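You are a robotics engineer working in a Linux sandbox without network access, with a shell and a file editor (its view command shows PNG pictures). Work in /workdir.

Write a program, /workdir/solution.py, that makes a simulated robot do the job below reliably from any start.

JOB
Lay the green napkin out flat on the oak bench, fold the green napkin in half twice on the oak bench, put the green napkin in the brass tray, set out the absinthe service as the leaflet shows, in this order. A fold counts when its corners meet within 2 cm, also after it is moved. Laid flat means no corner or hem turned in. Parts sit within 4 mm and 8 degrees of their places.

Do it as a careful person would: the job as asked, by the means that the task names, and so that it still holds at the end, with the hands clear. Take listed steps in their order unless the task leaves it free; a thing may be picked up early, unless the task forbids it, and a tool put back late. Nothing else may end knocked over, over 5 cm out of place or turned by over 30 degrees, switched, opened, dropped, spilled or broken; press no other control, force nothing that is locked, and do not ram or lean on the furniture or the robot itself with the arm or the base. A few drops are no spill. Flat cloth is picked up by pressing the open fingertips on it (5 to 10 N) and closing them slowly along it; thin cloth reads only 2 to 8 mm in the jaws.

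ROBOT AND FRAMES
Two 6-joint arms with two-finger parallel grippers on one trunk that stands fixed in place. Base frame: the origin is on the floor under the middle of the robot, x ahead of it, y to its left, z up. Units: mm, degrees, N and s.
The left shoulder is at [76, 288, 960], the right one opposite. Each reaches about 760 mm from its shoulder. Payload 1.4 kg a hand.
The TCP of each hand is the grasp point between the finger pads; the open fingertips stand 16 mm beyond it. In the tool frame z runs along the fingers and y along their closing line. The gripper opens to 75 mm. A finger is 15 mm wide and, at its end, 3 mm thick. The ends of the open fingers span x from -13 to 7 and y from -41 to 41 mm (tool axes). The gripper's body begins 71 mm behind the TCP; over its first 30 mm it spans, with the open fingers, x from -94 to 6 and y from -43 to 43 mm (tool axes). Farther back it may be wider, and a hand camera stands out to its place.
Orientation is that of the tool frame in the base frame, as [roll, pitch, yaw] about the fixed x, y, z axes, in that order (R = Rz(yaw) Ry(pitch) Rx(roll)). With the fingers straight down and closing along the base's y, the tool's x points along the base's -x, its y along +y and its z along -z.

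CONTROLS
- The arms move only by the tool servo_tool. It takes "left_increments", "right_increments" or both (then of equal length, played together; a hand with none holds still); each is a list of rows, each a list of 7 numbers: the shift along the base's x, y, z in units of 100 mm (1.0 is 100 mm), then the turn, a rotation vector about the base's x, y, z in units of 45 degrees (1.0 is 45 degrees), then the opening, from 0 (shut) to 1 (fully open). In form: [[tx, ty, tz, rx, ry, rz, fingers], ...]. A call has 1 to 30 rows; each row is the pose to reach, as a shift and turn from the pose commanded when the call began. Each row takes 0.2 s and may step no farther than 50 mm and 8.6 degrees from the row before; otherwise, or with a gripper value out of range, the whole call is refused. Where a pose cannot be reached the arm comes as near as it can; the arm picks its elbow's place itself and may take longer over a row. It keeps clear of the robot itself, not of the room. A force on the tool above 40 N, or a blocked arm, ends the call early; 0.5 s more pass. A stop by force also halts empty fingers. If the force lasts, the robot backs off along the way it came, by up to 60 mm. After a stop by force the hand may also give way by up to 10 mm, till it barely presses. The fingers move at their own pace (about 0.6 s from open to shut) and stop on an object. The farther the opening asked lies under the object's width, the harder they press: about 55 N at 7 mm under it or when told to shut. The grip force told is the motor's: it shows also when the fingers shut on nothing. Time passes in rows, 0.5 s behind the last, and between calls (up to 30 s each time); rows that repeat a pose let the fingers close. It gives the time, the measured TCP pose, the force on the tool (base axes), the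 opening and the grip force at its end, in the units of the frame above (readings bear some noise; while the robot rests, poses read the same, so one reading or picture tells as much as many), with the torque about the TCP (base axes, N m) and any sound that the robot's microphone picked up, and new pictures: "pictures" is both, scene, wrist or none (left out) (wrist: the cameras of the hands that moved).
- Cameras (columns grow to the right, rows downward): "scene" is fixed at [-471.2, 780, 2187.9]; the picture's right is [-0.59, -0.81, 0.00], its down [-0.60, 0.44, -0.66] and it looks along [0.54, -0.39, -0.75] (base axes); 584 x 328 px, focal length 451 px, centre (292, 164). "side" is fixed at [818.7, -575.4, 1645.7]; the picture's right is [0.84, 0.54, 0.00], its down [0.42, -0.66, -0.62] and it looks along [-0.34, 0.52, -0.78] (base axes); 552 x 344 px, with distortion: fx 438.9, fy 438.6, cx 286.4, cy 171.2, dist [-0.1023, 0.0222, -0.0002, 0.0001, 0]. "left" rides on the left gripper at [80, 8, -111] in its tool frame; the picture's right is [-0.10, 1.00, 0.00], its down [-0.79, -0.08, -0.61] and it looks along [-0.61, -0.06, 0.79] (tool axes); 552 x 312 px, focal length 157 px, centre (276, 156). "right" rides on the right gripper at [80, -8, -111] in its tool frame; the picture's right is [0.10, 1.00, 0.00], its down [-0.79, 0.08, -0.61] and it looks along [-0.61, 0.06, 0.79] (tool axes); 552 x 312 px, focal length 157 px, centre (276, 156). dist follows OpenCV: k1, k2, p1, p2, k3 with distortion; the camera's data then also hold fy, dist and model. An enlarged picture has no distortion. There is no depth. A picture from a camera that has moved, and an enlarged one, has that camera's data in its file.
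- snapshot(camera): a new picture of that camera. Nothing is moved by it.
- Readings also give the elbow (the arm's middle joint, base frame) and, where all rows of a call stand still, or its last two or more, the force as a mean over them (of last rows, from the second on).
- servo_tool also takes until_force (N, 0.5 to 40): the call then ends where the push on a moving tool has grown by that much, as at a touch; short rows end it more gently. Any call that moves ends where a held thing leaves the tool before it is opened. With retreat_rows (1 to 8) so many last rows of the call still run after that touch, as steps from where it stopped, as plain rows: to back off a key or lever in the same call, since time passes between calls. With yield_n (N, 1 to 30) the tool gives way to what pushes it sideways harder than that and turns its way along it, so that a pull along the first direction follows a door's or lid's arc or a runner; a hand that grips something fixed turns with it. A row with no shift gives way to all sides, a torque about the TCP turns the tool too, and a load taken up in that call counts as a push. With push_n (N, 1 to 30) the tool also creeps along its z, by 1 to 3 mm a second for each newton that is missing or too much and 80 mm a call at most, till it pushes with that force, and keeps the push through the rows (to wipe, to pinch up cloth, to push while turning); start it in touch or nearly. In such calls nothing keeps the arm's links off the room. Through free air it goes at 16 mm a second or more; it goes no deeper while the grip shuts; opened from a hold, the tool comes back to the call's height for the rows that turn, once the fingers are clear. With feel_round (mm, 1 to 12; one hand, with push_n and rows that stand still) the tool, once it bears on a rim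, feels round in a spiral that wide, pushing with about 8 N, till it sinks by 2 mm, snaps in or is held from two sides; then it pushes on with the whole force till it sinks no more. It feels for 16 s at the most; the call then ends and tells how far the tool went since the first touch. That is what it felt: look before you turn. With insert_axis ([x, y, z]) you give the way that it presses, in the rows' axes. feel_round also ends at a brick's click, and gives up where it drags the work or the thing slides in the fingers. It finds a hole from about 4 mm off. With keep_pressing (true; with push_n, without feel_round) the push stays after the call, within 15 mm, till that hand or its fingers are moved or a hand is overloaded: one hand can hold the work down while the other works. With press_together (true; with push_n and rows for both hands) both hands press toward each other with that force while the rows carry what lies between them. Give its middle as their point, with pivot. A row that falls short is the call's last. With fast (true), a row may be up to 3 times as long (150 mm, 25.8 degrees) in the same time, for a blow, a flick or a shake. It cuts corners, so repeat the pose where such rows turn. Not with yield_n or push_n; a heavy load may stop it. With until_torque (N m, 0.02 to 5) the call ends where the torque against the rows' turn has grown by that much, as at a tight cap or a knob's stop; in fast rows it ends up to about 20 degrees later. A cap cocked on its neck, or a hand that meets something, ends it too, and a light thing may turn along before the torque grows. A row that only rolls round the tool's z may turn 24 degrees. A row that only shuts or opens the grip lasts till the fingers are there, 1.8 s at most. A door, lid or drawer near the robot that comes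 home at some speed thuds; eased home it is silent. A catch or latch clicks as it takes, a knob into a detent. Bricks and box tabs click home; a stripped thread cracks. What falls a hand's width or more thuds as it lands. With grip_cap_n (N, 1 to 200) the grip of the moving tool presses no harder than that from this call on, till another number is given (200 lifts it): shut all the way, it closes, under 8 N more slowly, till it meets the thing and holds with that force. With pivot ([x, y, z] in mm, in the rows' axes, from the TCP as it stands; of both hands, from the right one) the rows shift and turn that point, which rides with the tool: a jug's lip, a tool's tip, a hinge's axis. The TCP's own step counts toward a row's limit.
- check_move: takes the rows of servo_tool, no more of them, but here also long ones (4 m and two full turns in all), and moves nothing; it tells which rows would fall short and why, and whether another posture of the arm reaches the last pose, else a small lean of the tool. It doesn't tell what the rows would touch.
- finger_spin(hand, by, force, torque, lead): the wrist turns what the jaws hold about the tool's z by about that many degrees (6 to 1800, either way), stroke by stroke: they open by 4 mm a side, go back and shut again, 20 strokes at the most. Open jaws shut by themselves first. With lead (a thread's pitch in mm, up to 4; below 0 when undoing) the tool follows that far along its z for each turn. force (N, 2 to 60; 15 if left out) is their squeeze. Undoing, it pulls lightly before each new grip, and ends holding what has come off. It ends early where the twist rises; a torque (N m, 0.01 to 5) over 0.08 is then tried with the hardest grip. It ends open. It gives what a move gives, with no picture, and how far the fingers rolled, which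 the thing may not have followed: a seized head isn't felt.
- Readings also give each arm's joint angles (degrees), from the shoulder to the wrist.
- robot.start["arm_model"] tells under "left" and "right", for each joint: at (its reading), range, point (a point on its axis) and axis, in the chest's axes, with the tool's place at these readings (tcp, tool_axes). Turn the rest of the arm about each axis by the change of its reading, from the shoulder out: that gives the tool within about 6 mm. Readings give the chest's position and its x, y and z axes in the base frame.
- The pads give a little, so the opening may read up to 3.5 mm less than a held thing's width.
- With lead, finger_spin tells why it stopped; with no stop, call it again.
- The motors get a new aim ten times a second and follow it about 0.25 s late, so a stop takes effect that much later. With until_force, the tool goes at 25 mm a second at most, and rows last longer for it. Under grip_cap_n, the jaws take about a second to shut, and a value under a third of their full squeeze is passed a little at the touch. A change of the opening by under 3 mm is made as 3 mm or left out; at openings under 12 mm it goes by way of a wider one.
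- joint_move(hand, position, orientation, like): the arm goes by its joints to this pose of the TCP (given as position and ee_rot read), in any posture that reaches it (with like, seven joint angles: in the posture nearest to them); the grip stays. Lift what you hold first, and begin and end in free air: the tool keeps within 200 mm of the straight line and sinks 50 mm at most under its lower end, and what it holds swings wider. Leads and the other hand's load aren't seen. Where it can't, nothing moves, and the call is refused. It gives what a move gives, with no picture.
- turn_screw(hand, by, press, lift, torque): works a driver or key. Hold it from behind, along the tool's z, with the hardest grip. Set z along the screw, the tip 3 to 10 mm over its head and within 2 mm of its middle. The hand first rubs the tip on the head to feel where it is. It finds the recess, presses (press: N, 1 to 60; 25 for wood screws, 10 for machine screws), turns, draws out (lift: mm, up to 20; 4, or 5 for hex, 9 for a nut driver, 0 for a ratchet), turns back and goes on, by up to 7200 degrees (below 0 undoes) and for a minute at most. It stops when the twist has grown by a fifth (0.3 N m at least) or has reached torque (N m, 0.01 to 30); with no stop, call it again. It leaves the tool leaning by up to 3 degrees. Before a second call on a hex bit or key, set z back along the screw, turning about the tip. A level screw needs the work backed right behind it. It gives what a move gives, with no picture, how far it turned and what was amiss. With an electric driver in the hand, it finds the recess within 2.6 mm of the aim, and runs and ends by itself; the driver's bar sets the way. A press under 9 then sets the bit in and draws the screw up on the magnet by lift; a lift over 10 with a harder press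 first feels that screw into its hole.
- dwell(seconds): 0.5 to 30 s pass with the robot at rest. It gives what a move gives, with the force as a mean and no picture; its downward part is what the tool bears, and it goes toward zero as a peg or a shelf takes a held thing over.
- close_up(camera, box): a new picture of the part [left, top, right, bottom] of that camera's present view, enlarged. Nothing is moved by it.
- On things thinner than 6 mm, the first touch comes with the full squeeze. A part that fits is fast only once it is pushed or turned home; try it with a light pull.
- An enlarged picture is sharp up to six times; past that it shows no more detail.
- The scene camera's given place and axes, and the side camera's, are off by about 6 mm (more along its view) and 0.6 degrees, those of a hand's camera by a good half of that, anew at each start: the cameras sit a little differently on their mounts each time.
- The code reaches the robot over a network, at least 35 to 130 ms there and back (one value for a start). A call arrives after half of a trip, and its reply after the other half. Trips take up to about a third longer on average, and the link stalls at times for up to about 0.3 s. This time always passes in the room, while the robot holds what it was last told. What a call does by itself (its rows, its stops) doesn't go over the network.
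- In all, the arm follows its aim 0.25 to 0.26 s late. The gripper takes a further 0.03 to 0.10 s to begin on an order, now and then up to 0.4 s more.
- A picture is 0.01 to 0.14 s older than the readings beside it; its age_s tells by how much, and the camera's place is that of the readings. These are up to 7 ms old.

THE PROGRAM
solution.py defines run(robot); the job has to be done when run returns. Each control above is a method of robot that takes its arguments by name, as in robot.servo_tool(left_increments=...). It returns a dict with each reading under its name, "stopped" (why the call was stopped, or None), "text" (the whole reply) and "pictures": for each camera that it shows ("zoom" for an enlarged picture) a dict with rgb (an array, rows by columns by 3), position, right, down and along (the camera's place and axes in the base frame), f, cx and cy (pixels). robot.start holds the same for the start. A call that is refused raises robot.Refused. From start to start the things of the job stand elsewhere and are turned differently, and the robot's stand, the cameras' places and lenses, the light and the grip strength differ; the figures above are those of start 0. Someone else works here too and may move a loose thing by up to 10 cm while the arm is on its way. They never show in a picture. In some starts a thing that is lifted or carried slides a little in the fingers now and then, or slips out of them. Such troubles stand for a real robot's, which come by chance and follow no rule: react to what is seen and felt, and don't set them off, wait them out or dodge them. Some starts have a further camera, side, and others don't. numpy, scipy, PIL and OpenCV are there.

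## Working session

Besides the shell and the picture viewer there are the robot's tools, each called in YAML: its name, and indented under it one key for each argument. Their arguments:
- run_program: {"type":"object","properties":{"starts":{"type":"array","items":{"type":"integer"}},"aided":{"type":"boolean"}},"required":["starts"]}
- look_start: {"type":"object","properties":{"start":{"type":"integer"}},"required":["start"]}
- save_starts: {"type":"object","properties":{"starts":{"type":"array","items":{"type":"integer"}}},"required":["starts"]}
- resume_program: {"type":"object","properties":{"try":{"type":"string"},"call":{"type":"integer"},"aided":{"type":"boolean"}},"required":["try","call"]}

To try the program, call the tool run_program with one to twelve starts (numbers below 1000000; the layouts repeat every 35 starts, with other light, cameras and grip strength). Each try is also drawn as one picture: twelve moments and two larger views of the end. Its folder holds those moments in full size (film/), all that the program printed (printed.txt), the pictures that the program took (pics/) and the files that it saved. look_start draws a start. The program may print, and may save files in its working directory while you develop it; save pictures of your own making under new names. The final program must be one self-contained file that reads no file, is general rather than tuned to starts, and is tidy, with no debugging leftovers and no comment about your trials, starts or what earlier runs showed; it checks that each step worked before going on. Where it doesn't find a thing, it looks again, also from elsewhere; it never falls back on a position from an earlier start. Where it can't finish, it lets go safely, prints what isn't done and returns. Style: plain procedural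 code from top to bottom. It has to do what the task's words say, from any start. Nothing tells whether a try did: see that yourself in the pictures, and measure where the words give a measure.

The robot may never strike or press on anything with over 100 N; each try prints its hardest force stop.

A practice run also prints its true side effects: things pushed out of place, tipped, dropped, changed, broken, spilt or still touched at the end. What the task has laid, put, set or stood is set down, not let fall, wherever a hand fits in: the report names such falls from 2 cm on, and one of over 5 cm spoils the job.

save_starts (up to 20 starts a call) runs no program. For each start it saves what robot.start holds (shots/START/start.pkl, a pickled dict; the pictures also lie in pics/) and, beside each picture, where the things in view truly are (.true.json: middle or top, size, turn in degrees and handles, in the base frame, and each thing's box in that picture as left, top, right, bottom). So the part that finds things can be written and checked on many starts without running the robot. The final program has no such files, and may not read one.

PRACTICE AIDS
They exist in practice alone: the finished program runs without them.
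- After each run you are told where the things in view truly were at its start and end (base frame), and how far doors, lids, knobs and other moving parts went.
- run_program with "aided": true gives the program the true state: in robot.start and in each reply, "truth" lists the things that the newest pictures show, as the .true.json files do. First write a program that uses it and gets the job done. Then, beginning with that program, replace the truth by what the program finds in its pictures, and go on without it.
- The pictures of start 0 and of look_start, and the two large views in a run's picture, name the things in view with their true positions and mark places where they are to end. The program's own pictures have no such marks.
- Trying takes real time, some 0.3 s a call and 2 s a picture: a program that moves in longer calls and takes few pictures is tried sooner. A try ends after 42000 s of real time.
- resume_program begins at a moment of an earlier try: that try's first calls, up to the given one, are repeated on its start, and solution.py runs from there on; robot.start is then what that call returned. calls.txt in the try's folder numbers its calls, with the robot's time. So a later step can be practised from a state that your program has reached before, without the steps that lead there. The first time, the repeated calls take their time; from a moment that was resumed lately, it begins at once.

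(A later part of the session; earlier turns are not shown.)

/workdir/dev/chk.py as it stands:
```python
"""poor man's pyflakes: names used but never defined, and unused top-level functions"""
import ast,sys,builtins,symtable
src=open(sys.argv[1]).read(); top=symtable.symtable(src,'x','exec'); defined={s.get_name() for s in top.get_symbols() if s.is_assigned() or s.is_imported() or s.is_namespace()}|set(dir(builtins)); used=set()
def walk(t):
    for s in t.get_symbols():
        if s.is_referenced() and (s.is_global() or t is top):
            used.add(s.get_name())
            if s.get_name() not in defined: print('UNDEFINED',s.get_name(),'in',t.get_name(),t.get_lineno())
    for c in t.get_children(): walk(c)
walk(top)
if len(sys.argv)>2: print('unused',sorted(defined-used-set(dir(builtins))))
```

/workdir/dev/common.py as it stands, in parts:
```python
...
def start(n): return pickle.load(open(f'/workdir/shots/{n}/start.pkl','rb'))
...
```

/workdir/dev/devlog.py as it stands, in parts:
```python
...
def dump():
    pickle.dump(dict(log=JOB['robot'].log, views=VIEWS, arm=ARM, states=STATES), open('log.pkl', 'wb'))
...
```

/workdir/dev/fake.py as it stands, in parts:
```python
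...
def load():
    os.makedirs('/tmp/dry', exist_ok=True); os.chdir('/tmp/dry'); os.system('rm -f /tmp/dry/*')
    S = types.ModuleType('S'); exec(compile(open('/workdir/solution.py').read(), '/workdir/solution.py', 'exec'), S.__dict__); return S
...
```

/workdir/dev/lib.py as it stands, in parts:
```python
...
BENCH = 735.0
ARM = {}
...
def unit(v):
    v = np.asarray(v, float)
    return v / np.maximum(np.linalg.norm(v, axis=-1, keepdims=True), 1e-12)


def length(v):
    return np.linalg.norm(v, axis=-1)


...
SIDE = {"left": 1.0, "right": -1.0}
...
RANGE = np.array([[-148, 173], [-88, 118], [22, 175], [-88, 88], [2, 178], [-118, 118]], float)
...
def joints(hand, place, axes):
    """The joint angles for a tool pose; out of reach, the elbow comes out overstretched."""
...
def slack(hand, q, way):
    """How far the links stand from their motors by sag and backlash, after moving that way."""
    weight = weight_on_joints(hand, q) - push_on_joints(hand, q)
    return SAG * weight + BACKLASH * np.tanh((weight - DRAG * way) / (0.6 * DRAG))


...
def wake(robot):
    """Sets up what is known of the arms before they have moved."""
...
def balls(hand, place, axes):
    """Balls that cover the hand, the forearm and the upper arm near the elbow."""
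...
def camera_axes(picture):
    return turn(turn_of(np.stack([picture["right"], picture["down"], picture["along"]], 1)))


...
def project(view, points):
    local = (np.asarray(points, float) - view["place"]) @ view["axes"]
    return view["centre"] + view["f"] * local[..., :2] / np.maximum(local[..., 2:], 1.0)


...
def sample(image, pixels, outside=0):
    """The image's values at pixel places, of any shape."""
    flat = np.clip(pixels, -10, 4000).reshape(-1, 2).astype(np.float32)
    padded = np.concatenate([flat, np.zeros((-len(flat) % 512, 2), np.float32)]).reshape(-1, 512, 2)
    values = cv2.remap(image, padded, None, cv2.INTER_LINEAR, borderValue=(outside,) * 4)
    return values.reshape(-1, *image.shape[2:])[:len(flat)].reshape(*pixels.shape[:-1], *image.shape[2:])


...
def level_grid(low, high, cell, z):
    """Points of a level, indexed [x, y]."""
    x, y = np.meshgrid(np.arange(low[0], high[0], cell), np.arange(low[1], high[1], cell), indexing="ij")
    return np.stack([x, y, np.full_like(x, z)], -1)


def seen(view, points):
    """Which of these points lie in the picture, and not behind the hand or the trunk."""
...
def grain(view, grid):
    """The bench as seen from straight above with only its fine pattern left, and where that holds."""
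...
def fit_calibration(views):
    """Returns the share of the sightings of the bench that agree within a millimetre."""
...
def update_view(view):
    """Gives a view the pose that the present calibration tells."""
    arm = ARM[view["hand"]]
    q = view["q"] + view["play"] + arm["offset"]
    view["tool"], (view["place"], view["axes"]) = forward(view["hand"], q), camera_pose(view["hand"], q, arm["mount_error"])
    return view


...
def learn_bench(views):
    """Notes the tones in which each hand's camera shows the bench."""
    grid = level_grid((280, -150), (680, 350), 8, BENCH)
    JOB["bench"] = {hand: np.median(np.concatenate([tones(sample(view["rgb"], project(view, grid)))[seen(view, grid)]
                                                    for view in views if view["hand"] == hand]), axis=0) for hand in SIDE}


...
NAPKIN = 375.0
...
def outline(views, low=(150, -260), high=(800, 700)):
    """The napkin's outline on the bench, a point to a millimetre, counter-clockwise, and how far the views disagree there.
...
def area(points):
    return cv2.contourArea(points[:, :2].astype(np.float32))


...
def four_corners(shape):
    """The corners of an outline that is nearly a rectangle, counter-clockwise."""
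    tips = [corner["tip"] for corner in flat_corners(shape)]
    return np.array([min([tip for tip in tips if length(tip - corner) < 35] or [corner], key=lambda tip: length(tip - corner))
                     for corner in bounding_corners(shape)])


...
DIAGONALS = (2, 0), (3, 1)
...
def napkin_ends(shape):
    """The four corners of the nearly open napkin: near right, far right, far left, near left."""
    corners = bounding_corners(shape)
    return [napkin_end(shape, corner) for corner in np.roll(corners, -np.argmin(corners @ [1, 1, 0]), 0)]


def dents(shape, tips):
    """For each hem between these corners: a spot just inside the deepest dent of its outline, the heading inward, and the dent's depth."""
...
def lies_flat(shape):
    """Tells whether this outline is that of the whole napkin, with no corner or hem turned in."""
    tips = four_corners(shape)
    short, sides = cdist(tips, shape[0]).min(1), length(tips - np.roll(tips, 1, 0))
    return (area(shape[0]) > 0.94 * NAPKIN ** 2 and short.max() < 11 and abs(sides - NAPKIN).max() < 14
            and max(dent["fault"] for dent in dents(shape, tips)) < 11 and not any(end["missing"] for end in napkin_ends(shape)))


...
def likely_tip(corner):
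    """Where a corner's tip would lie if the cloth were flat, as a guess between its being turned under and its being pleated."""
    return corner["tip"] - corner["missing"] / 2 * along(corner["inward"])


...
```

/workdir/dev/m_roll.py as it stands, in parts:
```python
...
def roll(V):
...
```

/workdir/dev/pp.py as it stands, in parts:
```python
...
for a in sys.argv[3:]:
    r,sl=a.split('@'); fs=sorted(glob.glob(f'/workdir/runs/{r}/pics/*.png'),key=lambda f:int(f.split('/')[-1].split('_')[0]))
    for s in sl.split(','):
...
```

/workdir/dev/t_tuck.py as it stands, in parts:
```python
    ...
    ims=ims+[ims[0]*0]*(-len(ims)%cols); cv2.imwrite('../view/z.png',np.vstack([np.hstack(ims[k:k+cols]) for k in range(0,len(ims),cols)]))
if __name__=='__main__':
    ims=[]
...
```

View /workdir/view/z.png

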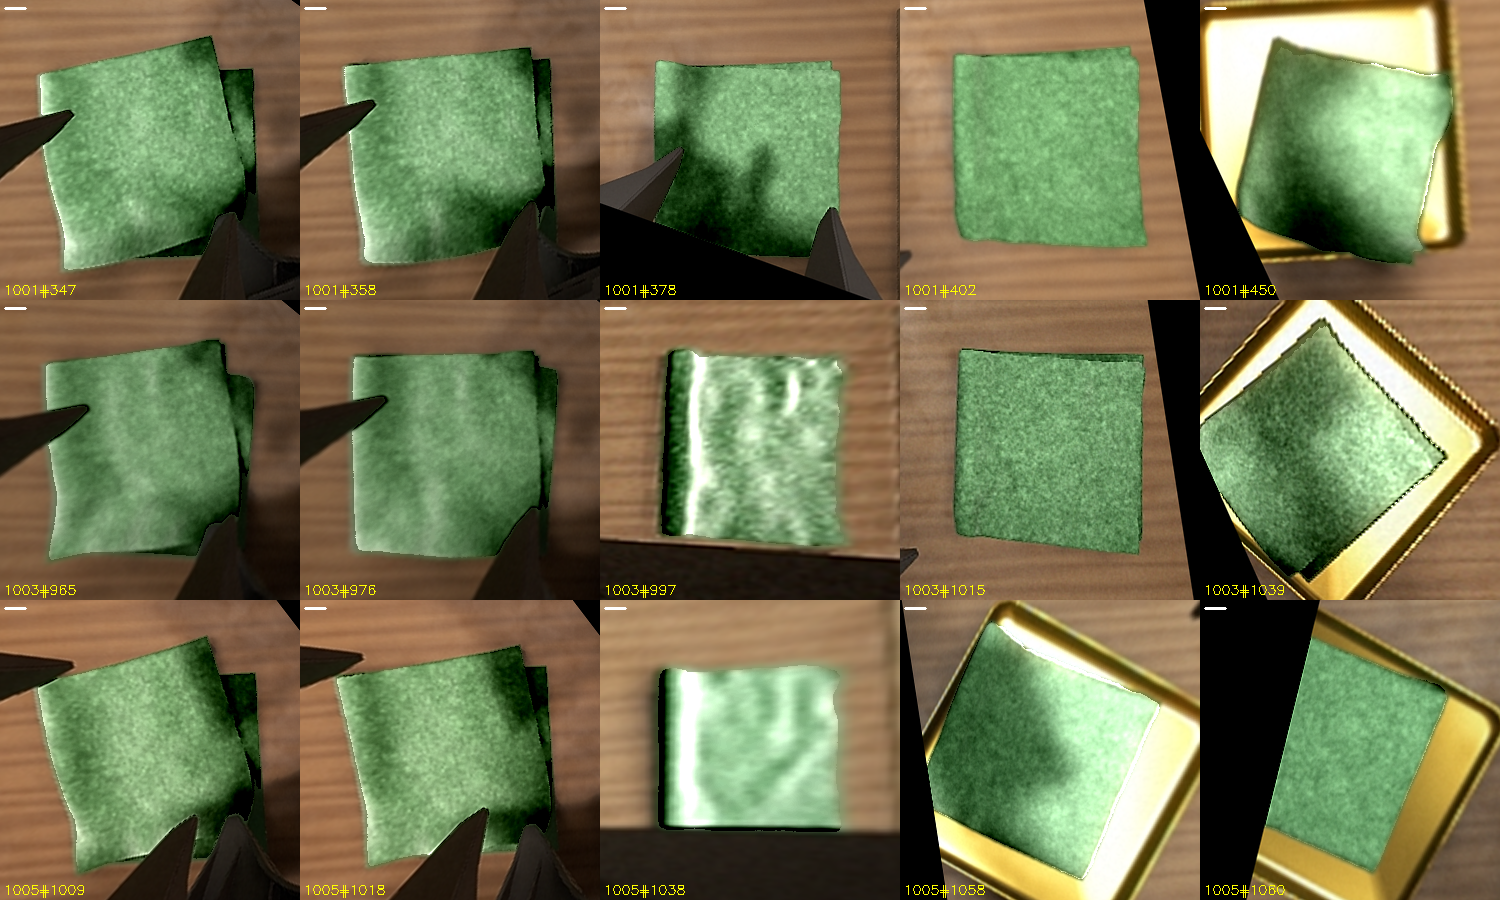

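```bash
cd /workdir/dev; sed -n '150,400p' src/20_cam* | grep -v '^$' | sed -n '20,140p'; grep -n "def learn_bench" -A14 src/22_scene*; grep -n "def inspect" -A40 src/*; cat common.py | head -40; cat m_c1.py; cat mk.sh
```

```text
    pull = (share * relief / (relief ** 2 + height ** 2)) ** 2
    own[:, 2, 2] += pull
    shared[:, 2, -1] += pull * height
    following = np.linalg.inv(own) @ shared
    return (normal - shared.reshape(-1, len(normal)).T @ following.reshape(-1, len(normal)))[:-1], following, length(miss)
def fit_arms(views, points, sight, noise, relief):
    """One step of fitting joint offsets, camera mounts and the points to the sightings. Returns their misses."""
    normal, following, misses = pose_equations(views, points, sight, noise, relief)
    effect = np.zeros((6 * len(views), 24 + 6 * len(views)))
    for k, view in enumerate(views):
        arm, first = ARM[view["hand"]], 12 * list(SIDE).index(view["hand"])
        places, axes = camera_pose(view["hand"], view["q"] + view["play"] + arm["offset"] + 0.01 * np.eye(12, 6),
                                   arm["mount_error"] + 0.01 * np.eye(12, 6, -6))
        slope = np.c_[places - view["place"], turn_of(axes @ view["axes"].T)].T / 0.01
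        effect[6 * k:6 * k + 6, np.r_[first:first + 12, 24 + 6 * k:30 + 6 * k]] = np.c_[slope, slope[:, :6]]
    x = np.concatenate([np.r_[ARM[hand]["offset"], ARM[hand]["mount_error"]] for hand in SIDE] + [view["play"] for view in views])
    spread = np.r_[np.tile([1.0] * 3 + [2.0] * 3 + [3.0] * 3 + [0.25] * 3, 2), [0.05] * 6 * len(views)]
    step = -np.linalg.solve(effect.T @ normal[:, :-1] @ effect + np.diag(spread ** -2), effect.T @ normal[:, -1] + x / spread ** 2)
    points -= np.clip(following @ np.r_[effect @ step, 1], -4 * noise, 4 * noise)
    parts = (x + step).reshape(-1, 6)
    for k, hand in enumerate(SIDE):
        ARM[hand]["offset"], ARM[hand]["mount_error"] = parts[2 * k:2 * k + 2]
    for view, view["play"] in zip(views, parts[4:]):
        update_view(view)
    return misses
def match_patches(views, points, cell, size=17):
    """Sightings of the level patches round these points: where each view shows the pattern that they have in common."""
    square = level_grid([-cell * (size - 1) / 2] * 2, [cell * size / 2] * 2, cell, 0)
    patches, valid = np.zeros((len(views), len(points), size, size), np.float32), np.zeros((len(views), len(points)), bool)
    for k, view in enumerate(views):
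        near = length(points - view["place"]) < 2.3 * (view["place"][2] - BENCH)
        valid[k] = near & seen(view, points[:, None, None] + 1.3 * square[::size // 2, ::size // 2]).all((1, 2))
        light, coarse = np.log(view["rgb"].sum(2) + 30.0), cell * view["f"] / (view["place"][2] - BENCH)
        fine = blur(light, 0.5 * coarse) - blur(light, 3.5 * coarse, view["clear"] / 255)
        if valid[k].any():
            patches[k, valid[k]] = sample(fine, project(view, points[valid[k], None, None] + square))
    patches -= patches.mean((2, 3), keepdims=True)
    patches /= patches.std((2, 3), keepdims=True) + 0.002
    common = patches.sum(0) / np.maximum(valid.sum(0), 1)[:, None, None]
    shot, point = np.nonzero(valid & (valid.sum(0) > 3))
    own, others = patches[shot, point], common[point] + (common[point] - patches[shot, point]) / (valid.sum(0)[point, None, None] - 1)
    own_slope, slope = (np.stack(np.gradient(part, cell, axis=(1, 2)), 1).reshape(len(point), 2, -1) for part in (own, others))
    strength, axes = np.linalg.eigh((lambda m: m + m.transpose(0, 2, 1))(own_slope @ slope.transpose(0, 2, 1)) / 2 / size ** 2)
    strength, change = np.maximum(strength, 1e-6), (common[point] - own).reshape(len(point), -1)
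    shift = np.einsum("nij,nj->ni", axes, np.einsum("nji,njk,nk->ni", axes, slope, change) / size ** 2 / (strength + 0.002 / cell ** 2))
    left_over = (change - np.einsum("ni,nik->nk", shift, slope)).var(1)
    good = (left_over < 0.45) & (length(shift) < 2.5 * cell)
    weights = np.sqrt(strength / (strength + (0.1 * left_over[:, None] + 0.01) / cell ** 2))[:, :, None] * axes.transpose(0, 2, 1)
    return point[good], shot[good], (points[point] + np.c_[shift, 0 * point])[good], weights[good]
def fit_calibration(views):
    """Returns the share of the sightings of the bench that agree within a millimetre."""
    grid = level_grid((130, -520), (950, 760), 2.0, BENCH)
    for noises in ([30, 20, 12, 8, 5, 3, 3], [5, 3, 2]):
        pairs = match_features(views, grid)
        pairs = pairs[::1 + len(pairs) // 3000]
        if len(pairs) < 40:
            return 0
        points, shots = (pairs[:, 2:5] + pairs[:, 5:]) / 2, pairs[:, :2].T.ravel().astype(int)
        pixels = np.array([project(views[k], point) for k, point in zip(shots, np.r_[pairs[:, 2:5], pairs[:, 5:]])])
        for noise in noises:
            seen_at = np.zeros((len(shots), 3))
            for k, view in enumerate(views):
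                seen_at[shots == k] = on_level(view, pixels[shots == k], BENCH)
            fit_arms(views, points, (np.tile(np.arange(len(pairs)), 2), shots, seen_at, np.tile(np.eye(2), (len(shots), 1, 1))), noise, 20)
    points = grid[::15, ::15].reshape(-1, 3).copy()
    for cell in (4, 4, 3, 3, 2, 2, 2, 1.5, 1.5, 1.5):
        misses = fit_arms(views, points, match_patches(views, points, cell), cell / 3, cell / 2)
    return (misses < 1).mean()
def update_view(view):
    """Gives a view the pose that the present calibration tells."""
    arm = ARM[view["hand"]]
    q = view["q"] + view["play"] + arm["offset"]
    view["tool"], (view["place"], view["axes"]) = forward(view["hand"], q), camera_pose(view["hand"], q, arm["mount_error"])
    return view
def calibrate():
    """Looks round with both hands and finds how their true poses differ from the readings."""
    views = []
    for right, left in zip(CALIBRATION_POSES, np.roll(CALIBRATION_POSES, -6, axis=0)):
        swing({"right": forward("right", right), "left": forward("left", left)}, grip=FULL_OPENING)
        views += [look(hand) for hand in SIDE]
    fit_calibration(views)
    for hand in SIDE:
        ARM[hand]["aim"] = tool(hand)
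    return views
21:def learn_bench(views):
22-    """Notes the tones in which each hand's camera shows the bench."""
23-    grid = level_grid((280, -150), (680, 350), 8, BENCH)
24-    JOB["bench"] = {hand: np.median(np.concatenate([tones(sample(view["rgb"], project(view, grid)))[seen(view, grid)]
25-                                                    for view in views if view["hand"] == hand]), axis=0) for hand in SIDE}
26-
27-
28-def find_rectangle(evidence, grid, size, yaws, band=12.0):
29-    """The middle and heading of the rectangle with the most evidence inside its edges and the least outside them, and its score up to 1."""
30-    cell = grid[1, 0, 0] - grid[0, 0, 0]
31-    reach = cell * np.ceil((np.hypot(*size) / 2 + band) / cell)
32-    offsets = level_grid([-reach] * 2, [reach + cell / 2] * 2, cell, 0)
33-    best = -1, None, None
34-    for yaw in yaws:
35-        inside = (np.array(size) / 2 - abs(offsets @ along(np.array([yaw, yaw + 90])).T)).min(-1)
src/15_plan.py:152:def inspect(hand, points, count=3, slant=25, distance=300, first=None):
src/15_plan.py-153-    """Enlarged pictures of these points from sides that lie as far apart as the arm can reach."""
src/15_plan.py-154-    target = (np.min(points, axis=0) + np.max(points, axis=0)) / 2
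src/15_plan.py-155-    home = heading(SHOULDER[hand] - target) if first is None else first
src/15_plan.py-156-    options = {side: viewpoint(hand, target, home + side, slant, distance) for side in range(-100, 101, 25)}
src/15_plan.py-157-    limit = max(30, sorted(cost for _, cost in options.values())[count - 1])
src/15_plan.py-158-    sides = [side for side, (_, cost) in options.items() if cost <= limit]
src/15_plan.py-159-    views = []
src/15_plan.py-160-    for k in np.linspace(0, len(sides) - 1, count).round().astype(int) if count > 1 else [np.argmin(np.abs(sides))]:
src/15_plan.py-161-        side = next((side for side in sorted(options, key=lambda side: abs(side - sides[k]) + max(0, options[side][1] - limit)) if way_to({hand: options[side][0]})), None)
src/15_plan.py-162-        if side is not None:
src/15_plan.py-163-            travel({hand: options.pop(side)[0]}, FULL_OPENING)
src/15_plan.py-164-        views.append(look(hand, points))
src/15_plan.py-165-    return views
src/15_plan.py-166-
src/15_plan.py-167-
src/15_plan.py-168-def square_round(middle, half):
src/15_plan.py-169-    return np.array([at_height(middle, BENCH) + (x, y, 0) for x in (-half, half) for y in (-half, half)])
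import pickle,json,glob,os,numpy as np,cv2
def start(n): return pickle.load(open(f'/workdir/shots/{n}/start.pkl','rb'))
def truth(n):
    d={}
    for f in glob.glob(f'/workdir/shots/{n}/pics/*.true.json'):
        for t in json.load(open(f))['things']: d[t['name']]=t
    return d
def save(name,rgb,scale=1):
    if scale!=1: rgb=cv2.resize(rgb,None,fx=scale,fy=scale,interpolation=cv2.INTER_CUBIC)
    cv2.imwrite('/workdir/view/'+name+'.png',rgb[...,::-1] if rgb.ndim==3 else rgb)
def tile(ims,cols):
    h=max(i.shape[0] for i in ims);w=max(i.shape[1] for i in ims)
    rows=(len(ims)+cols-1)//cols
    o=np.zeros((rows*h,cols*w,3),np.uint8)
    for k,i in enumerate(ims):
        o[k//cols*h:k//cols*h+i.shape[0],k%cols*w:k%cols*w+i.shape[1]]=i
    return o
def load_run(run):
    """log entries with pictures attached: list of (kind, reading, {cam: dict with rgb}, cmd)"""
    d=glob.glob(f'/workdir/runs/{run}*')[0]
    log=pickle.load(open(d+'/log.pkl','rb'))
    js=[(f,json.load(open(f))) for f in sorted(glob.glob(d+'/pics/*.json'))]
    used=set()
    for k,r,cs,cmd in log:
        for name,c in cs.items():
            for f,j in js:
                if f not in used and f.endswith(f'_{name}.json') and np.allclose(j['position'],c['position'],atol=.051) and abs(j['cx']-c['cx'])<.06:
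                    used.add(f);c['rgb']=cv2.imread(f[:-5]+'.png')[...,::-1].copy();c['file']=os.path.basename(f)[:-5];break
    return log
def load(run):
    """new style log: returns dict(log, views (with rgb), arm, states, dir)"""
    d=glob.glob(f'/workdir/runs/{run}')[0]
    L=pickle.load(open(d+'/log.pkl','rb'));L['dir']=d
    js=[(f,json.load(open(f))) for f in sorted(glob.glob(d+'/pics/*.json')) if not os.path.basename(f).startswith('000')]
    used=set()
    for k,v in enumerate(L['views']):
        c=v['raw']
        if os.path.exists(f'{d}/v{k:04d}.png'): v['rgb']=cv2.imread(f'{d}/v{k:04d}.png')[...,::-1].copy(); v['file']=f'v{k:04d}'; continue
        for f,j in js:
            if f not in used and np.allclose(j['position'],c['position'],atol=.051) and abs(j['cx']-c['cx'])<.06 and abs(j['f']-c['f'])<.06:
def main(robot):
    wake(robot); JOB['side'] = 'side' in robot.start['pictures']; JOB['fixed'] = robot.log[0][3]; JOB['limit'] = 2300; JOB.update(variant())
    get_bearings(); mark('cal'); clear_bench(); make_room(); mark('parked'); JOB['jaws'] = True
    try:
        shape = spread_napkin(find_napkin(JOB['heap'], 160)); JOB['shape'] = shape; mark('flat'); say('FLAT', end='; '); JOB['jaws'] = False
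        shape = fold_twice(shape); is_quarter(shape); JOB['shape'] = shape; mark('folded')
        if time.time() - T0 < 2000:
            JOB['limit'] = 2700
            shape = spread_napkin(shape, napkin_ends(shape)[1] if area(shape[0]) < 0.56 * NAPKIN ** 2 else None); JOB['shape'] = shape; mark('flat'); say('FLAT', end='; ')
            if time.time() - T0 < 2900: is_quarter(fold_twice(shape))
    except Unfinished as e: say('NOT', e)
#!/bin/bash
# dev build: src/*.py + devlog.py + main(robot) from stdin -> solution.py ; also lib.py for offline use
cd /workdir/dev; cat src/*.py | grep -v '#dev$' > lib.py; cat src/*.py devlog.py - > /workdir/solution.py; python3 -m py_compile /workdir/solution.py lib.py
python3 chk.py ../solution.py
grep -o '^def [a-z_]*' /workdir/solution.py | sort | uniq -d | grep -v -E ' (view_of|outline|restore|run)$'
```

```bash
cd /workdir/dev; cat src/*.py | grep -v '#dev$' > lib.py; cat > off.py <<'E'
"""offline diagnosis of a final-build run: rebuilds views + calibration from pics, writes o####.png for each survey"""
import sys,glob,json,os,pickle
import lib
from lib import *
def pic(f):
    c=json.load(open(f[:-3]+'json')); c={k:np.array(v) if isinstance(v,list) else v for k,v in c.items()}; c['rgb']=cv2.imread(f)[...,::-1].copy(); return c
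def views_of(run):
    d=f'/workdir/runs/{run}'
    class R: start=pickle.load(open('/workdir/shots/0/start.pkl','rb'))
    wake(R)
    fs=sorted((int(os.path.basename(f).split('_')[0]),f) for f in glob.glob(d+'/pics/*.png')); V=[]
    for n,f in fs:
        if n==0: continue
        c=pic(f); opts=[]
        for h in SIDE:
            sh,sp=ARM[h]['mount']; ax=camera_axes(c)@sp.T; q=joints(h,c['position']-ax@sh,ax)
            opts.append((min((q-RANGE[:,0]).min(),(RANGE[:,1]-q).min()),h,q))
        V.append(dict(n=n,opts=opts,name=f.split('_')[-1][:-4],rgb=c['rgb'],f=c['f'],centre=np.array([c['cx'],c['cy']])-.5,play=np.zeros(6),opening=75))
    def setq(v,h):
        q=[o for o in v['opts'] if o[1]==h][0][2]; v.update(hand=h,q=q+slack(h,q,np.zeros(6))); v.pop('clear',0); return update_view(v)
    cal=[setq(v,v['name']) for v in V[:24]]
    for v in cal: o=V[V.index(v)^1] if 0 else cal[[w['n'] for w in cal].index(v['n'])^1]; v['other']=balls(o['hand'],*o['tool'])
    if os.path.exists(d+'/cal.pkl'):
        for h,(a,b) in pickle.load(open(d+'/cal.pkl','rb')).items(): ARM[h].update(offset=a,mount_error=b)
        for v in cal: update_view(v)
    else:
        print('agree',fit_calibration(cal)); pickle.dump({h:(a['offset'],a['mount_error']) for h,a in ARM.items()},open(d+'/cal.pkl','wb'))
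    learn_bench(cal)
    # which hand: by the bench's grain
    g=level_grid((200,-300),(750,600),3.0,BENCH); G=[grain(v,g) for v in cal]; ref=sum(a*b for a,b in G)/np.maximum(sum(b*1. for a,b in G),1)
    for v in V[24:]:
        hs=[v['name']] if v['name'] in SIDE else [o[1] for o in v['opts'] if o[0]>-3] or list(SIDE)
        if len(hs)>1: hs=[max(hs,key=lambda h:(lambda a,b:(a*b*ref).sum())(*grain(setq(v,h),g)))]
        setq(v,hs[0])
    return V
def draw(views,tag,lane=125):
    sh=outline(views); low,high,cell=(170,lane-300),(720,lane+280),1.5
    g=level_grid(low,high,cell,BENCH+1)
    im=sum(np.clip(sample(v['rgb'],project(v,g))*1.2,0,255)*seen(v,g)[...,None] for v in views)/np.maximum(sum(seen(v,g)*1. for v in views),1)[...,None]
    k=im[...,1]>im[...,0]+15; im=np.where(k[...,None],np.clip(im+2.5*(im[...,1:2]-np.median(im[k,1]))+20,0,255),im) if k.any() else im
    im=im.astype(np.uint8)[::-1,::-1].copy(); px=lambda p:(int((high[1]-p[1])/cell),int((high[0]-p[0])/cell)); txt=''
    if sh is not None:
        for p,gp in zip(*sh): cv2.circle(im,px(p),0,(0,0,255) if gp<3 else (0,255,255) if gp<6 else (255,255,0) if gp<12 else (255,0,0),-1)
        a=area(sh[0])/NAPKIN**2; tag+=f' {a:.2f}'
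        if a>.6:
            e=napkin_ends(sh); tips=np.array([likely_tip(x) for x in e]); fc=four_corners(sh)
            txt=f"lacks {[int(NAPKIN*2**.5-length(tips[i]-tips[j])) for i,j in DIAGONALS]} sharp {[int(x['sharp']) for x in e]} miss {[int(x['missing']) for x in e]} short {int(cdist(fc,sh[0]).min(1).max())} sides {int(abs(length(fc-np.roll(fc,1,0))-NAPKIN).max())} dent {int(max(x['fault'] for x in dents(sh,fc)))} {'FLAT' if lies_flat(sh) else ''}"
    cv2.putText(im,tag,(3,22),0,.8,(255,255,0),2); return im,tag+' '+txt,sh
def surveys(V):
    k=24
    while k+8<=len(V):
        if [v['hand'][0] for v in V[k:k+8]]==list('llllrrrr') and V[k+7]['n']-V[k]['n']<45 and all(v['name']=='zoom' for v in V[k:k+8]): yield V[k:k+8]; k+=8
        else: k+=1
if __name__=='__main__':
    for run in sys.argv[1:]:
        print(run); V=views_of(run)
        for s in surveys(V):
            im,txt,_=draw(s,f"#{s[-1]['n']}"); print(txt.replace(', ',',')); cv2.imwrite(f"/workdir/runs/{run}/o{s[-1]['n']:04d}.png",im[...,::-1])
E
(time python3 off.py 113_start1000 113_start1004 > /tmp/a1 2>&1) & python3 off.py 113_start1003 113_start1007 > /tmp/a2 2>&1; wait; cat /tmp/a1 /tmp/a2
```

```text
113_start1000
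agree 0.9458933437135072
#166 0.14 
#247 0.92 lacks [47,11] sharp [0,1,1,1] miss [47,0,0,0] short 70 sides 14 dent 36 
#277 0.88 lacks [16,44] sharp [0,1,1,1] miss [52,0,0,0] short 52 sides 17 dent 31 
#306 0.91 lacks [38,5] sharp [0,1,1,1] miss [45,0,0,0] short 50 sides 17 dent 15 
#352 0.95 lacks [7,17] sharp [0,1,1,1] miss [21,0,0,0] short 24 sides 11 dent 8 
#380 0.95 lacks [17,6] sharp [0,1,1,1] miss [21,0,0,0] short 25 sides 10 dent 8 
#408 0.97 lacks [0,9] sharp [0,1,1,1] miss [16,0,0,0] short 17 sides 3 dent 9 
#453 0.97 lacks [6,8] sharp [1,1,1,1] miss [0,0,0,0] short 2 sides 12 dent 8 FLAT
#480 0.96 lacks [17,5] sharp [1,1,1,1] miss [0,0,0,0] short 2 sides 11 dent 7 FLAT
#525 0.91 lacks [45,12] sharp [0,1,1,1] miss [31,0,0,0] short 63 sides 7 dent 31 
#553 0.94 lacks [-3,30] sharp [0,1,1,1] miss [13,0,0,0] short 2 sides 19 dent 7 
#581 0.91 lacks [27,5] sharp [0,1,1,1] miss [12,0,0,0] short 2 sides 19 dent 13 
#624 0.96 lacks [3,13] sharp [1,1,1,1] miss [0,0,0,0] short 2 sides 9 dent 7 FLAT
#651 0.94 lacks [22,8] sharp [1,1,1,1] miss [0,0,0,0] short 2 sides 15 dent 9 
#679 0.97 lacks [6,10] sharp [1,1,1,1] miss [0,0,0,0] short 2 sides 9 dent 8 FLAT
#705 0.95 lacks [18,5] sharp [1,1,1,1] miss [0,0,0,0] short 2 sides 11 dent 7 FLAT
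#749 0.96 lacks [4,17] sharp [1,1,1,1] miss [0,0,0,0] short 2 sides 14 dent 6 
#776 0.95 lacks [23,2] sharp [1,1,1,1] miss [0,0,0,0] short 2 sides 14 dent 6 
#804 0.98 lacks [6,5] sharp [1,1,1,1] miss [0,0,0,0] short 2 sides 11 dent 5 FLAT
#832 0.98 lacks [0,5] sharp [0,1,1,1] miss [9,0,0,0] short 2 sides 10 dent 6 
#858 0.96 lacks [10,3] sharp [0,1,1,1] miss [9,0,0,0] short 2 sides 13 dent 5 
#911 0.24 
#944 0.28 
#1030 0.45 
#1136 0.59 
#1241 0.64 lacks [89,135] sharp [0,1,1,0] miss [51,0,0,10] short 67 sides 52 dent 64 
#1352 0.82 lacks [64,66] sharp [1,1,1,0] miss [0,0,0,23] short 52 sides 14 dent 41 
#1379 0.87 lacks [1,54] sharp [1,0,1,0] miss [0,15,0,19] short 54 sides 11 dent 44 
#1434 0.97 lacks [-1,15] sharp [1,1,1,1] miss [0,0,0,0] short 2 sides 9 dent 6 FLAT
#1615 0.19 
113_start1004
agree 0.8811521887049217
#147 0.12 
#240 0.78 lacks [67,71] sharp [0,1,1,1] miss [43,0,0,0] short 45 sides 83 dent 38 
#270 0.89 lacks [60,5] sharp [0,1,1,1] miss [38,0,0,0] short 64 sides 21 dent 36 
#301 0.93 lacks [13,27] sharp [1,1,1,1] miss [0,0,0,0] short 1 sides 21 dent 8 
#331 0.92 lacks [32,8] sharp [1,1,1,1] miss [0,0,0,0] short 2 sides 16 dent 11 
#360 0.93 lacks [5,26] sharp [1,1,1,1] miss [0,0,0,0] short 2 sides 16 dent 7 
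#388 0.91 lacks [31,11] sharp [1,1,1,1] miss [0,0,0,0] short 2 sides 20 dent 13 
#434 0.96 lacks [13,9] sharp [1,1,1,1] miss [0,0,0,0] short 2 sides 14 dent 5 
#464 0.98 lacks [1,12] sharp [1,1,1,1] miss [0,0,0,0] short 2 sides 5 dent 4 FLAT
#492 0.96 lacks [12,0] sharp [1,1,1,1] miss [0,0,0,0] short 2 sides 8 dent 5 FLAT
#523 0.98 lacks [0,9] sharp [1,1,1,1] miss [0,0,0,0] short 2 sides 4 dent 5 FLAT
#551 0.97 lacks [8,9] sharp [1,1,1,1] miss [0,0,0,0] short 2 sides 13 dent 2 FLAT
#579 0.96 lacks [13,8] sharp [1,1,1,1] miss [0,0,0,0] short 2 sides 13 dent 4 FLAT
#607 0.98 lacks [0,9] sharp [1,1,1,1] miss [0,0,0,0] short 2 sides 5 dent 4 FLAT
#749 0.18 
113_start1003
agree 0.901832164668627
#191 0.15 
#382 0.45 
#513 0.59 
#645 0.74 lacks [96,54] sharp [0,1,1,1] miss [16,0,0,0] short 104 sides 50 dent 95 
#674 0.84 lacks [81,0] sharp [0,1,1,1] miss [14,0,0,0] short 52 sides 21 dent 38 
#705 0.94 lacks [12,16] sharp [0,1,1,1] miss [24,0,0,0] short 2 sides 42 dent 7 
#733 0.91 lacks [38,1] sharp [0,1,1,1] miss [18,0,0,0] short 33 sides 20 dent 15 
#781 0.89 lacks [13,38] sharp [1,1,1,1] miss [0,0,0,0] short 2 sides 26 dent 11 
#810 0.83 lacks [57,5] sharp [1,1,1,1] miss [0,0,0,0] short 44 sides 13 dent 45 
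#841 0.95 lacks [1,12] sharp [1,1,1,1] miss [0,0,0,0] short 2 sides 6 dent 9 FLAT
#870 0.94 lacks [14,1] sharp [1,1,1,1] miss [0,0,0,0] short 2 sides 8 dent 11 
#900 0.96 lacks [3,8] sharp [1,1,1,1] miss [0,0,0,0] short 2 sides 6 dent 7 FLAT
#929 0.96 lacks [7,2] sharp [1,1,1,1] miss [0,0,0,0] short 2 sides 6 dent 8 FLAT
#1082 0.24 
113_start1007
agree 0.9148085822465293
#259 0.86 lacks [60,35] sharp [0,1,1,1] miss [0,0,0,0] short 44 sides 39 dent 28 
#288 0.92 lacks [39,2] sharp [0,1,1,1] miss [22,0,0,0] short 31 sides 28 dent 11 
#319 0.97 lacks [0,14] sharp [0,1,1,1] miss [25,0,0,0] short 2 sides 33 dent 4 
#347 0.95 lacks [15,9] sharp [0,1,1,1] miss [23,0,0,0] short 2 sides 35 dent 5 
#392 0.94 lacks [-2,29] sharp [0,1,1,1] miss [16,0,0,0] short 16 sides 12 dent 7 
#420 0.92 lacks [20,10] sharp [0,1,1,1] miss [18,0,0,0] short 18 sides 18 dent 12 
#450 0.97 lacks [-3,15] sharp [0,1,1,1] miss [16,0,0,0] short 2 sides 20 dent 8 
#479 0.96 lacks [12,4] sharp [0,1,1,1] miss [13,0,0,0] short 2 sides 21 dent 6 
#522 0.96 lacks [-3,20] sharp [0,1,1,1] miss [13,0,0,0] short 2 sides 20 dent 5 
#549 0.96 lacks [17,4] sharp [1,1,1,1] miss [0,0,0,0] short 2 sides 11 dent 4 FLAT
#577 0.98 lacks [-3,9] sharp [0,1,1,1] miss [13,0,0,0] short 2 sides 15 dent 4 
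#632 0.96 lacks [15,8] sharp [0,0,1,1] miss [10,10,0,0] short 1 sides 22 dent 4 
#662 0.98 lacks [0,11] sharp [0,1,1,1] miss [15,0,0,0] short 2 sides 15 dent 3 
#690 0.97 lacks [11,3] sharp [0,1,1,1] miss [12,0,0,0] short 1 sides 15 dent 4 
#734 0.97 lacks [-3,16] sharp [0,1,1,1] miss [14,0,0,0] short 2 sides 17 dent 4 
#762 0.96 lacks [13,7] sharp [0,1,1,1] miss [11,0,0,0] short 2 sides 17 dent 5 
#792 0.98 lacks [-2,10] sharp [0,1,1,1] miss [14,0,0,0] short 1 sides 16 dent 4 
#836 0.91 lacks [8,36] sharp [0,1,1,1] miss [22,0,0,0] short 22 sides 20 dent 8 
#864 0.83 lacks [68,6] sharp [1,1,1,1] miss [0,0,0,0] short 52 sides 17 dent 46 
#892 0.96 lacks [3,13] sharp [1,1,1,1] miss [0,0,0,0] short 2 sides 7 dent 9 FLAT
#920 0.96 lacks [14,2] sharp [1,1,1,1] miss [0,0,0,0] short 2 sides 8 dent 8 FLAT
#949 0.98 lacks [2,6] sharp [1,1,1,1] miss [0,0,0,0] short 2 sides 6 dent 8 FLAT
#1076 0.22 
real	1m34.074s
user	1m30.923s
sys	0m2.252s
```

```bash
cd /workdir/dev; cat > oo.py <<'E'
import sys,glob,cv2,numpy as np,os
cols,w=int(sys.argv[1]),int(sys.argv[2]); ims=[]
for a in sys.argv[3:]:
    r,sl=a.split('@'); fs=sorted(glob.glob(f'/workdir/runs/{r}/o[0-9]*.png'))
    for s in sl.split(','):
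        lo,hi=(map(int,s.split(':')) if ':' in s else (int(s),int(s)))
        ims+=[cv2.resize(cv2.imread(f),(w,int(w*.95)),interpolation=cv2.INTER_AREA) for f in fs if lo<=int(f[-8:-4])<=hi]
while len(ims)%cols: ims.append(ims[0]*0)
os.system('rm -f /workdir/view/z.png')
cv2.imwrite('/workdir/view/z.png',np.vstack([np.hstack(ims[i:i+cols]) for i in range(0,len(ims),cols)]))
E
python3 oo.py 6 250 113_start1000@247,306,352,408,453,480,525,553,624,804,832,911 113_start1007@259,319,392,549,662,836,864,949 113_start1004@301,331,388,579
```

```text
(no output)
```

View /workdir/view/z.png

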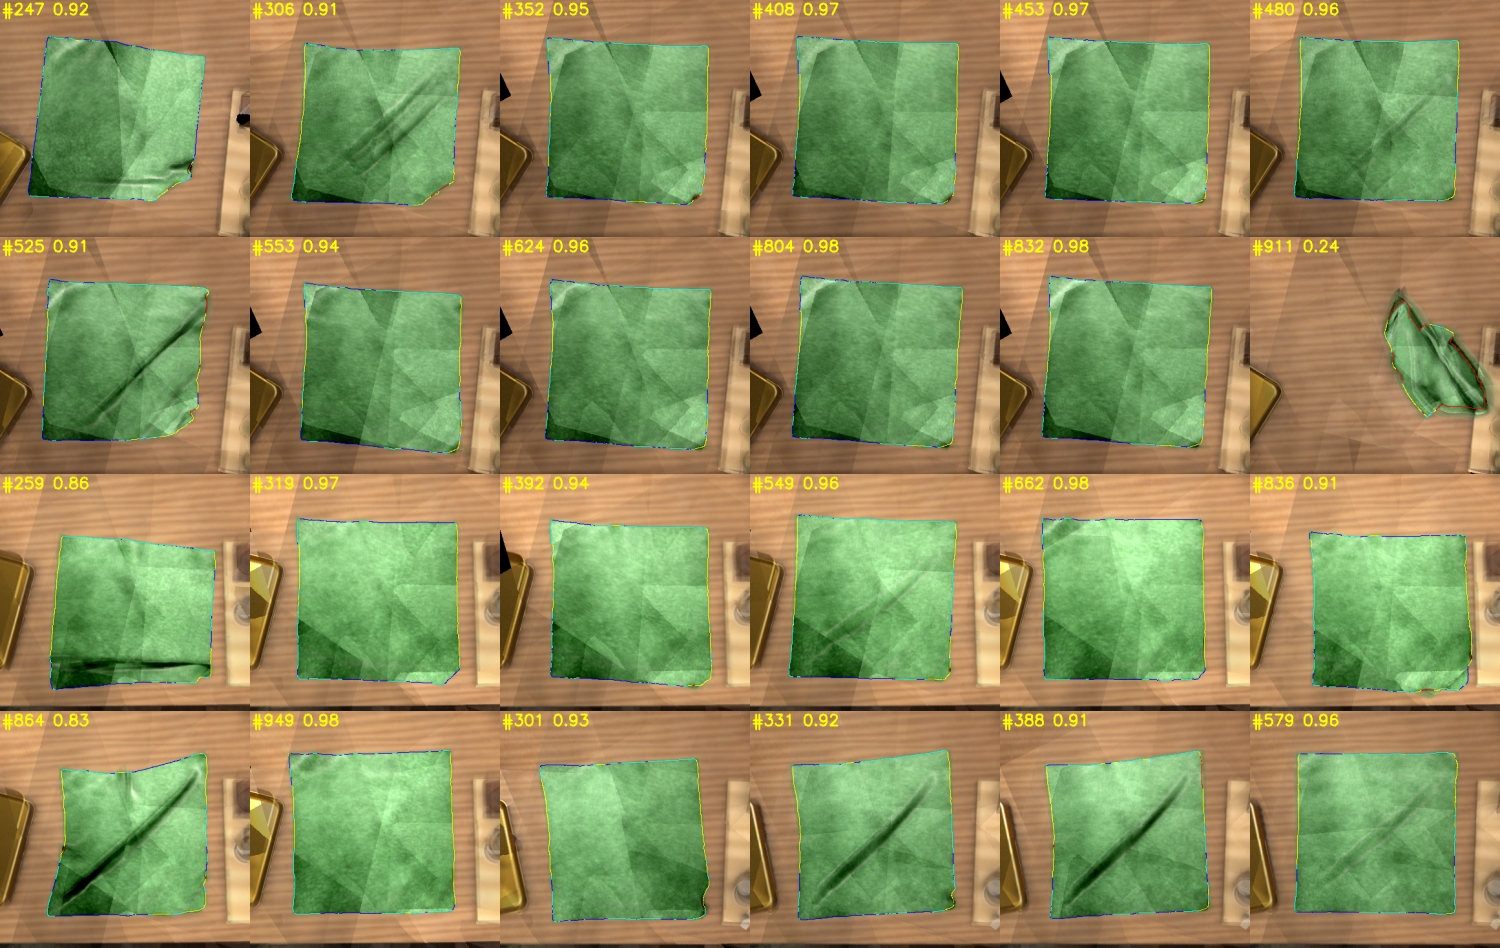

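```bash
cd /workdir/dev; cat > tip.py <<'E'
from off import *
# tip.py RUN@survey_last_call:cornerindex ...  -> crops of the 3 best views of a corner
ims=[]; cache={}
for a in sys.argv[1:]:
    run,s=a.split('@'); V=views_of(run)
    for t in s.split(','):
        n,k=map(int,t.split(':')); S=[s for s in surveys(V) if s[-1]['n']==n][0]; e=napkin_ends(outline(S))[k]; p=e['tip']
        vs=sorted([v for v in S if seen(v,p[None])[0]],key=lambda v:length(v['place']-p)/v['f'])[:3]
        for j in range(3):
            if j>=len(vs): ims.append(ims[0]*0); continue
            v=vs[j]; g=level_grid(p[:2]-40,p[:2]+40-.01,.4,BENCH+1); o=cv2.remap(v['rgb'],project(v,g).astype(np.float32),None,cv2.INTER_CUBIC)[::-1,::-1].astype(float)
            m=o[...,1]>o[...,0]+10; o=np.where(m[...,None],np.clip(o+2*(o[...,1:2]-np.median(o[m,1]))+40,0,255),o).astype(np.uint8).copy()
            d=unit((v['place']-p)*[1,1,0])*90; cv2.circle(o,(int(100-d[1]),int(100-d[0])),4,(255,0,0),-1); cv2.putText(o,f'{run[-4:]}#{n}',(2,12),0,.45,(255,255,0),1); ims.append(o)
while len(ims)%6: ims.append(ims[0]*0)
os.system('rm -f /workdir/view/z.png'); cv2.imwrite('/workdir/view/z.png',np.vstack([np.hstack(ims[i:i+6]) for i in range(0,len(ims),6)])[...,::-1])
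E
python3 tip.py 113_start1007@259:0,319:0,392:0,479:0,549:0,662:0 113_start1000@306:0,352:0,408:0,453:0,553:0,832:0
```

```text
(no output)
```

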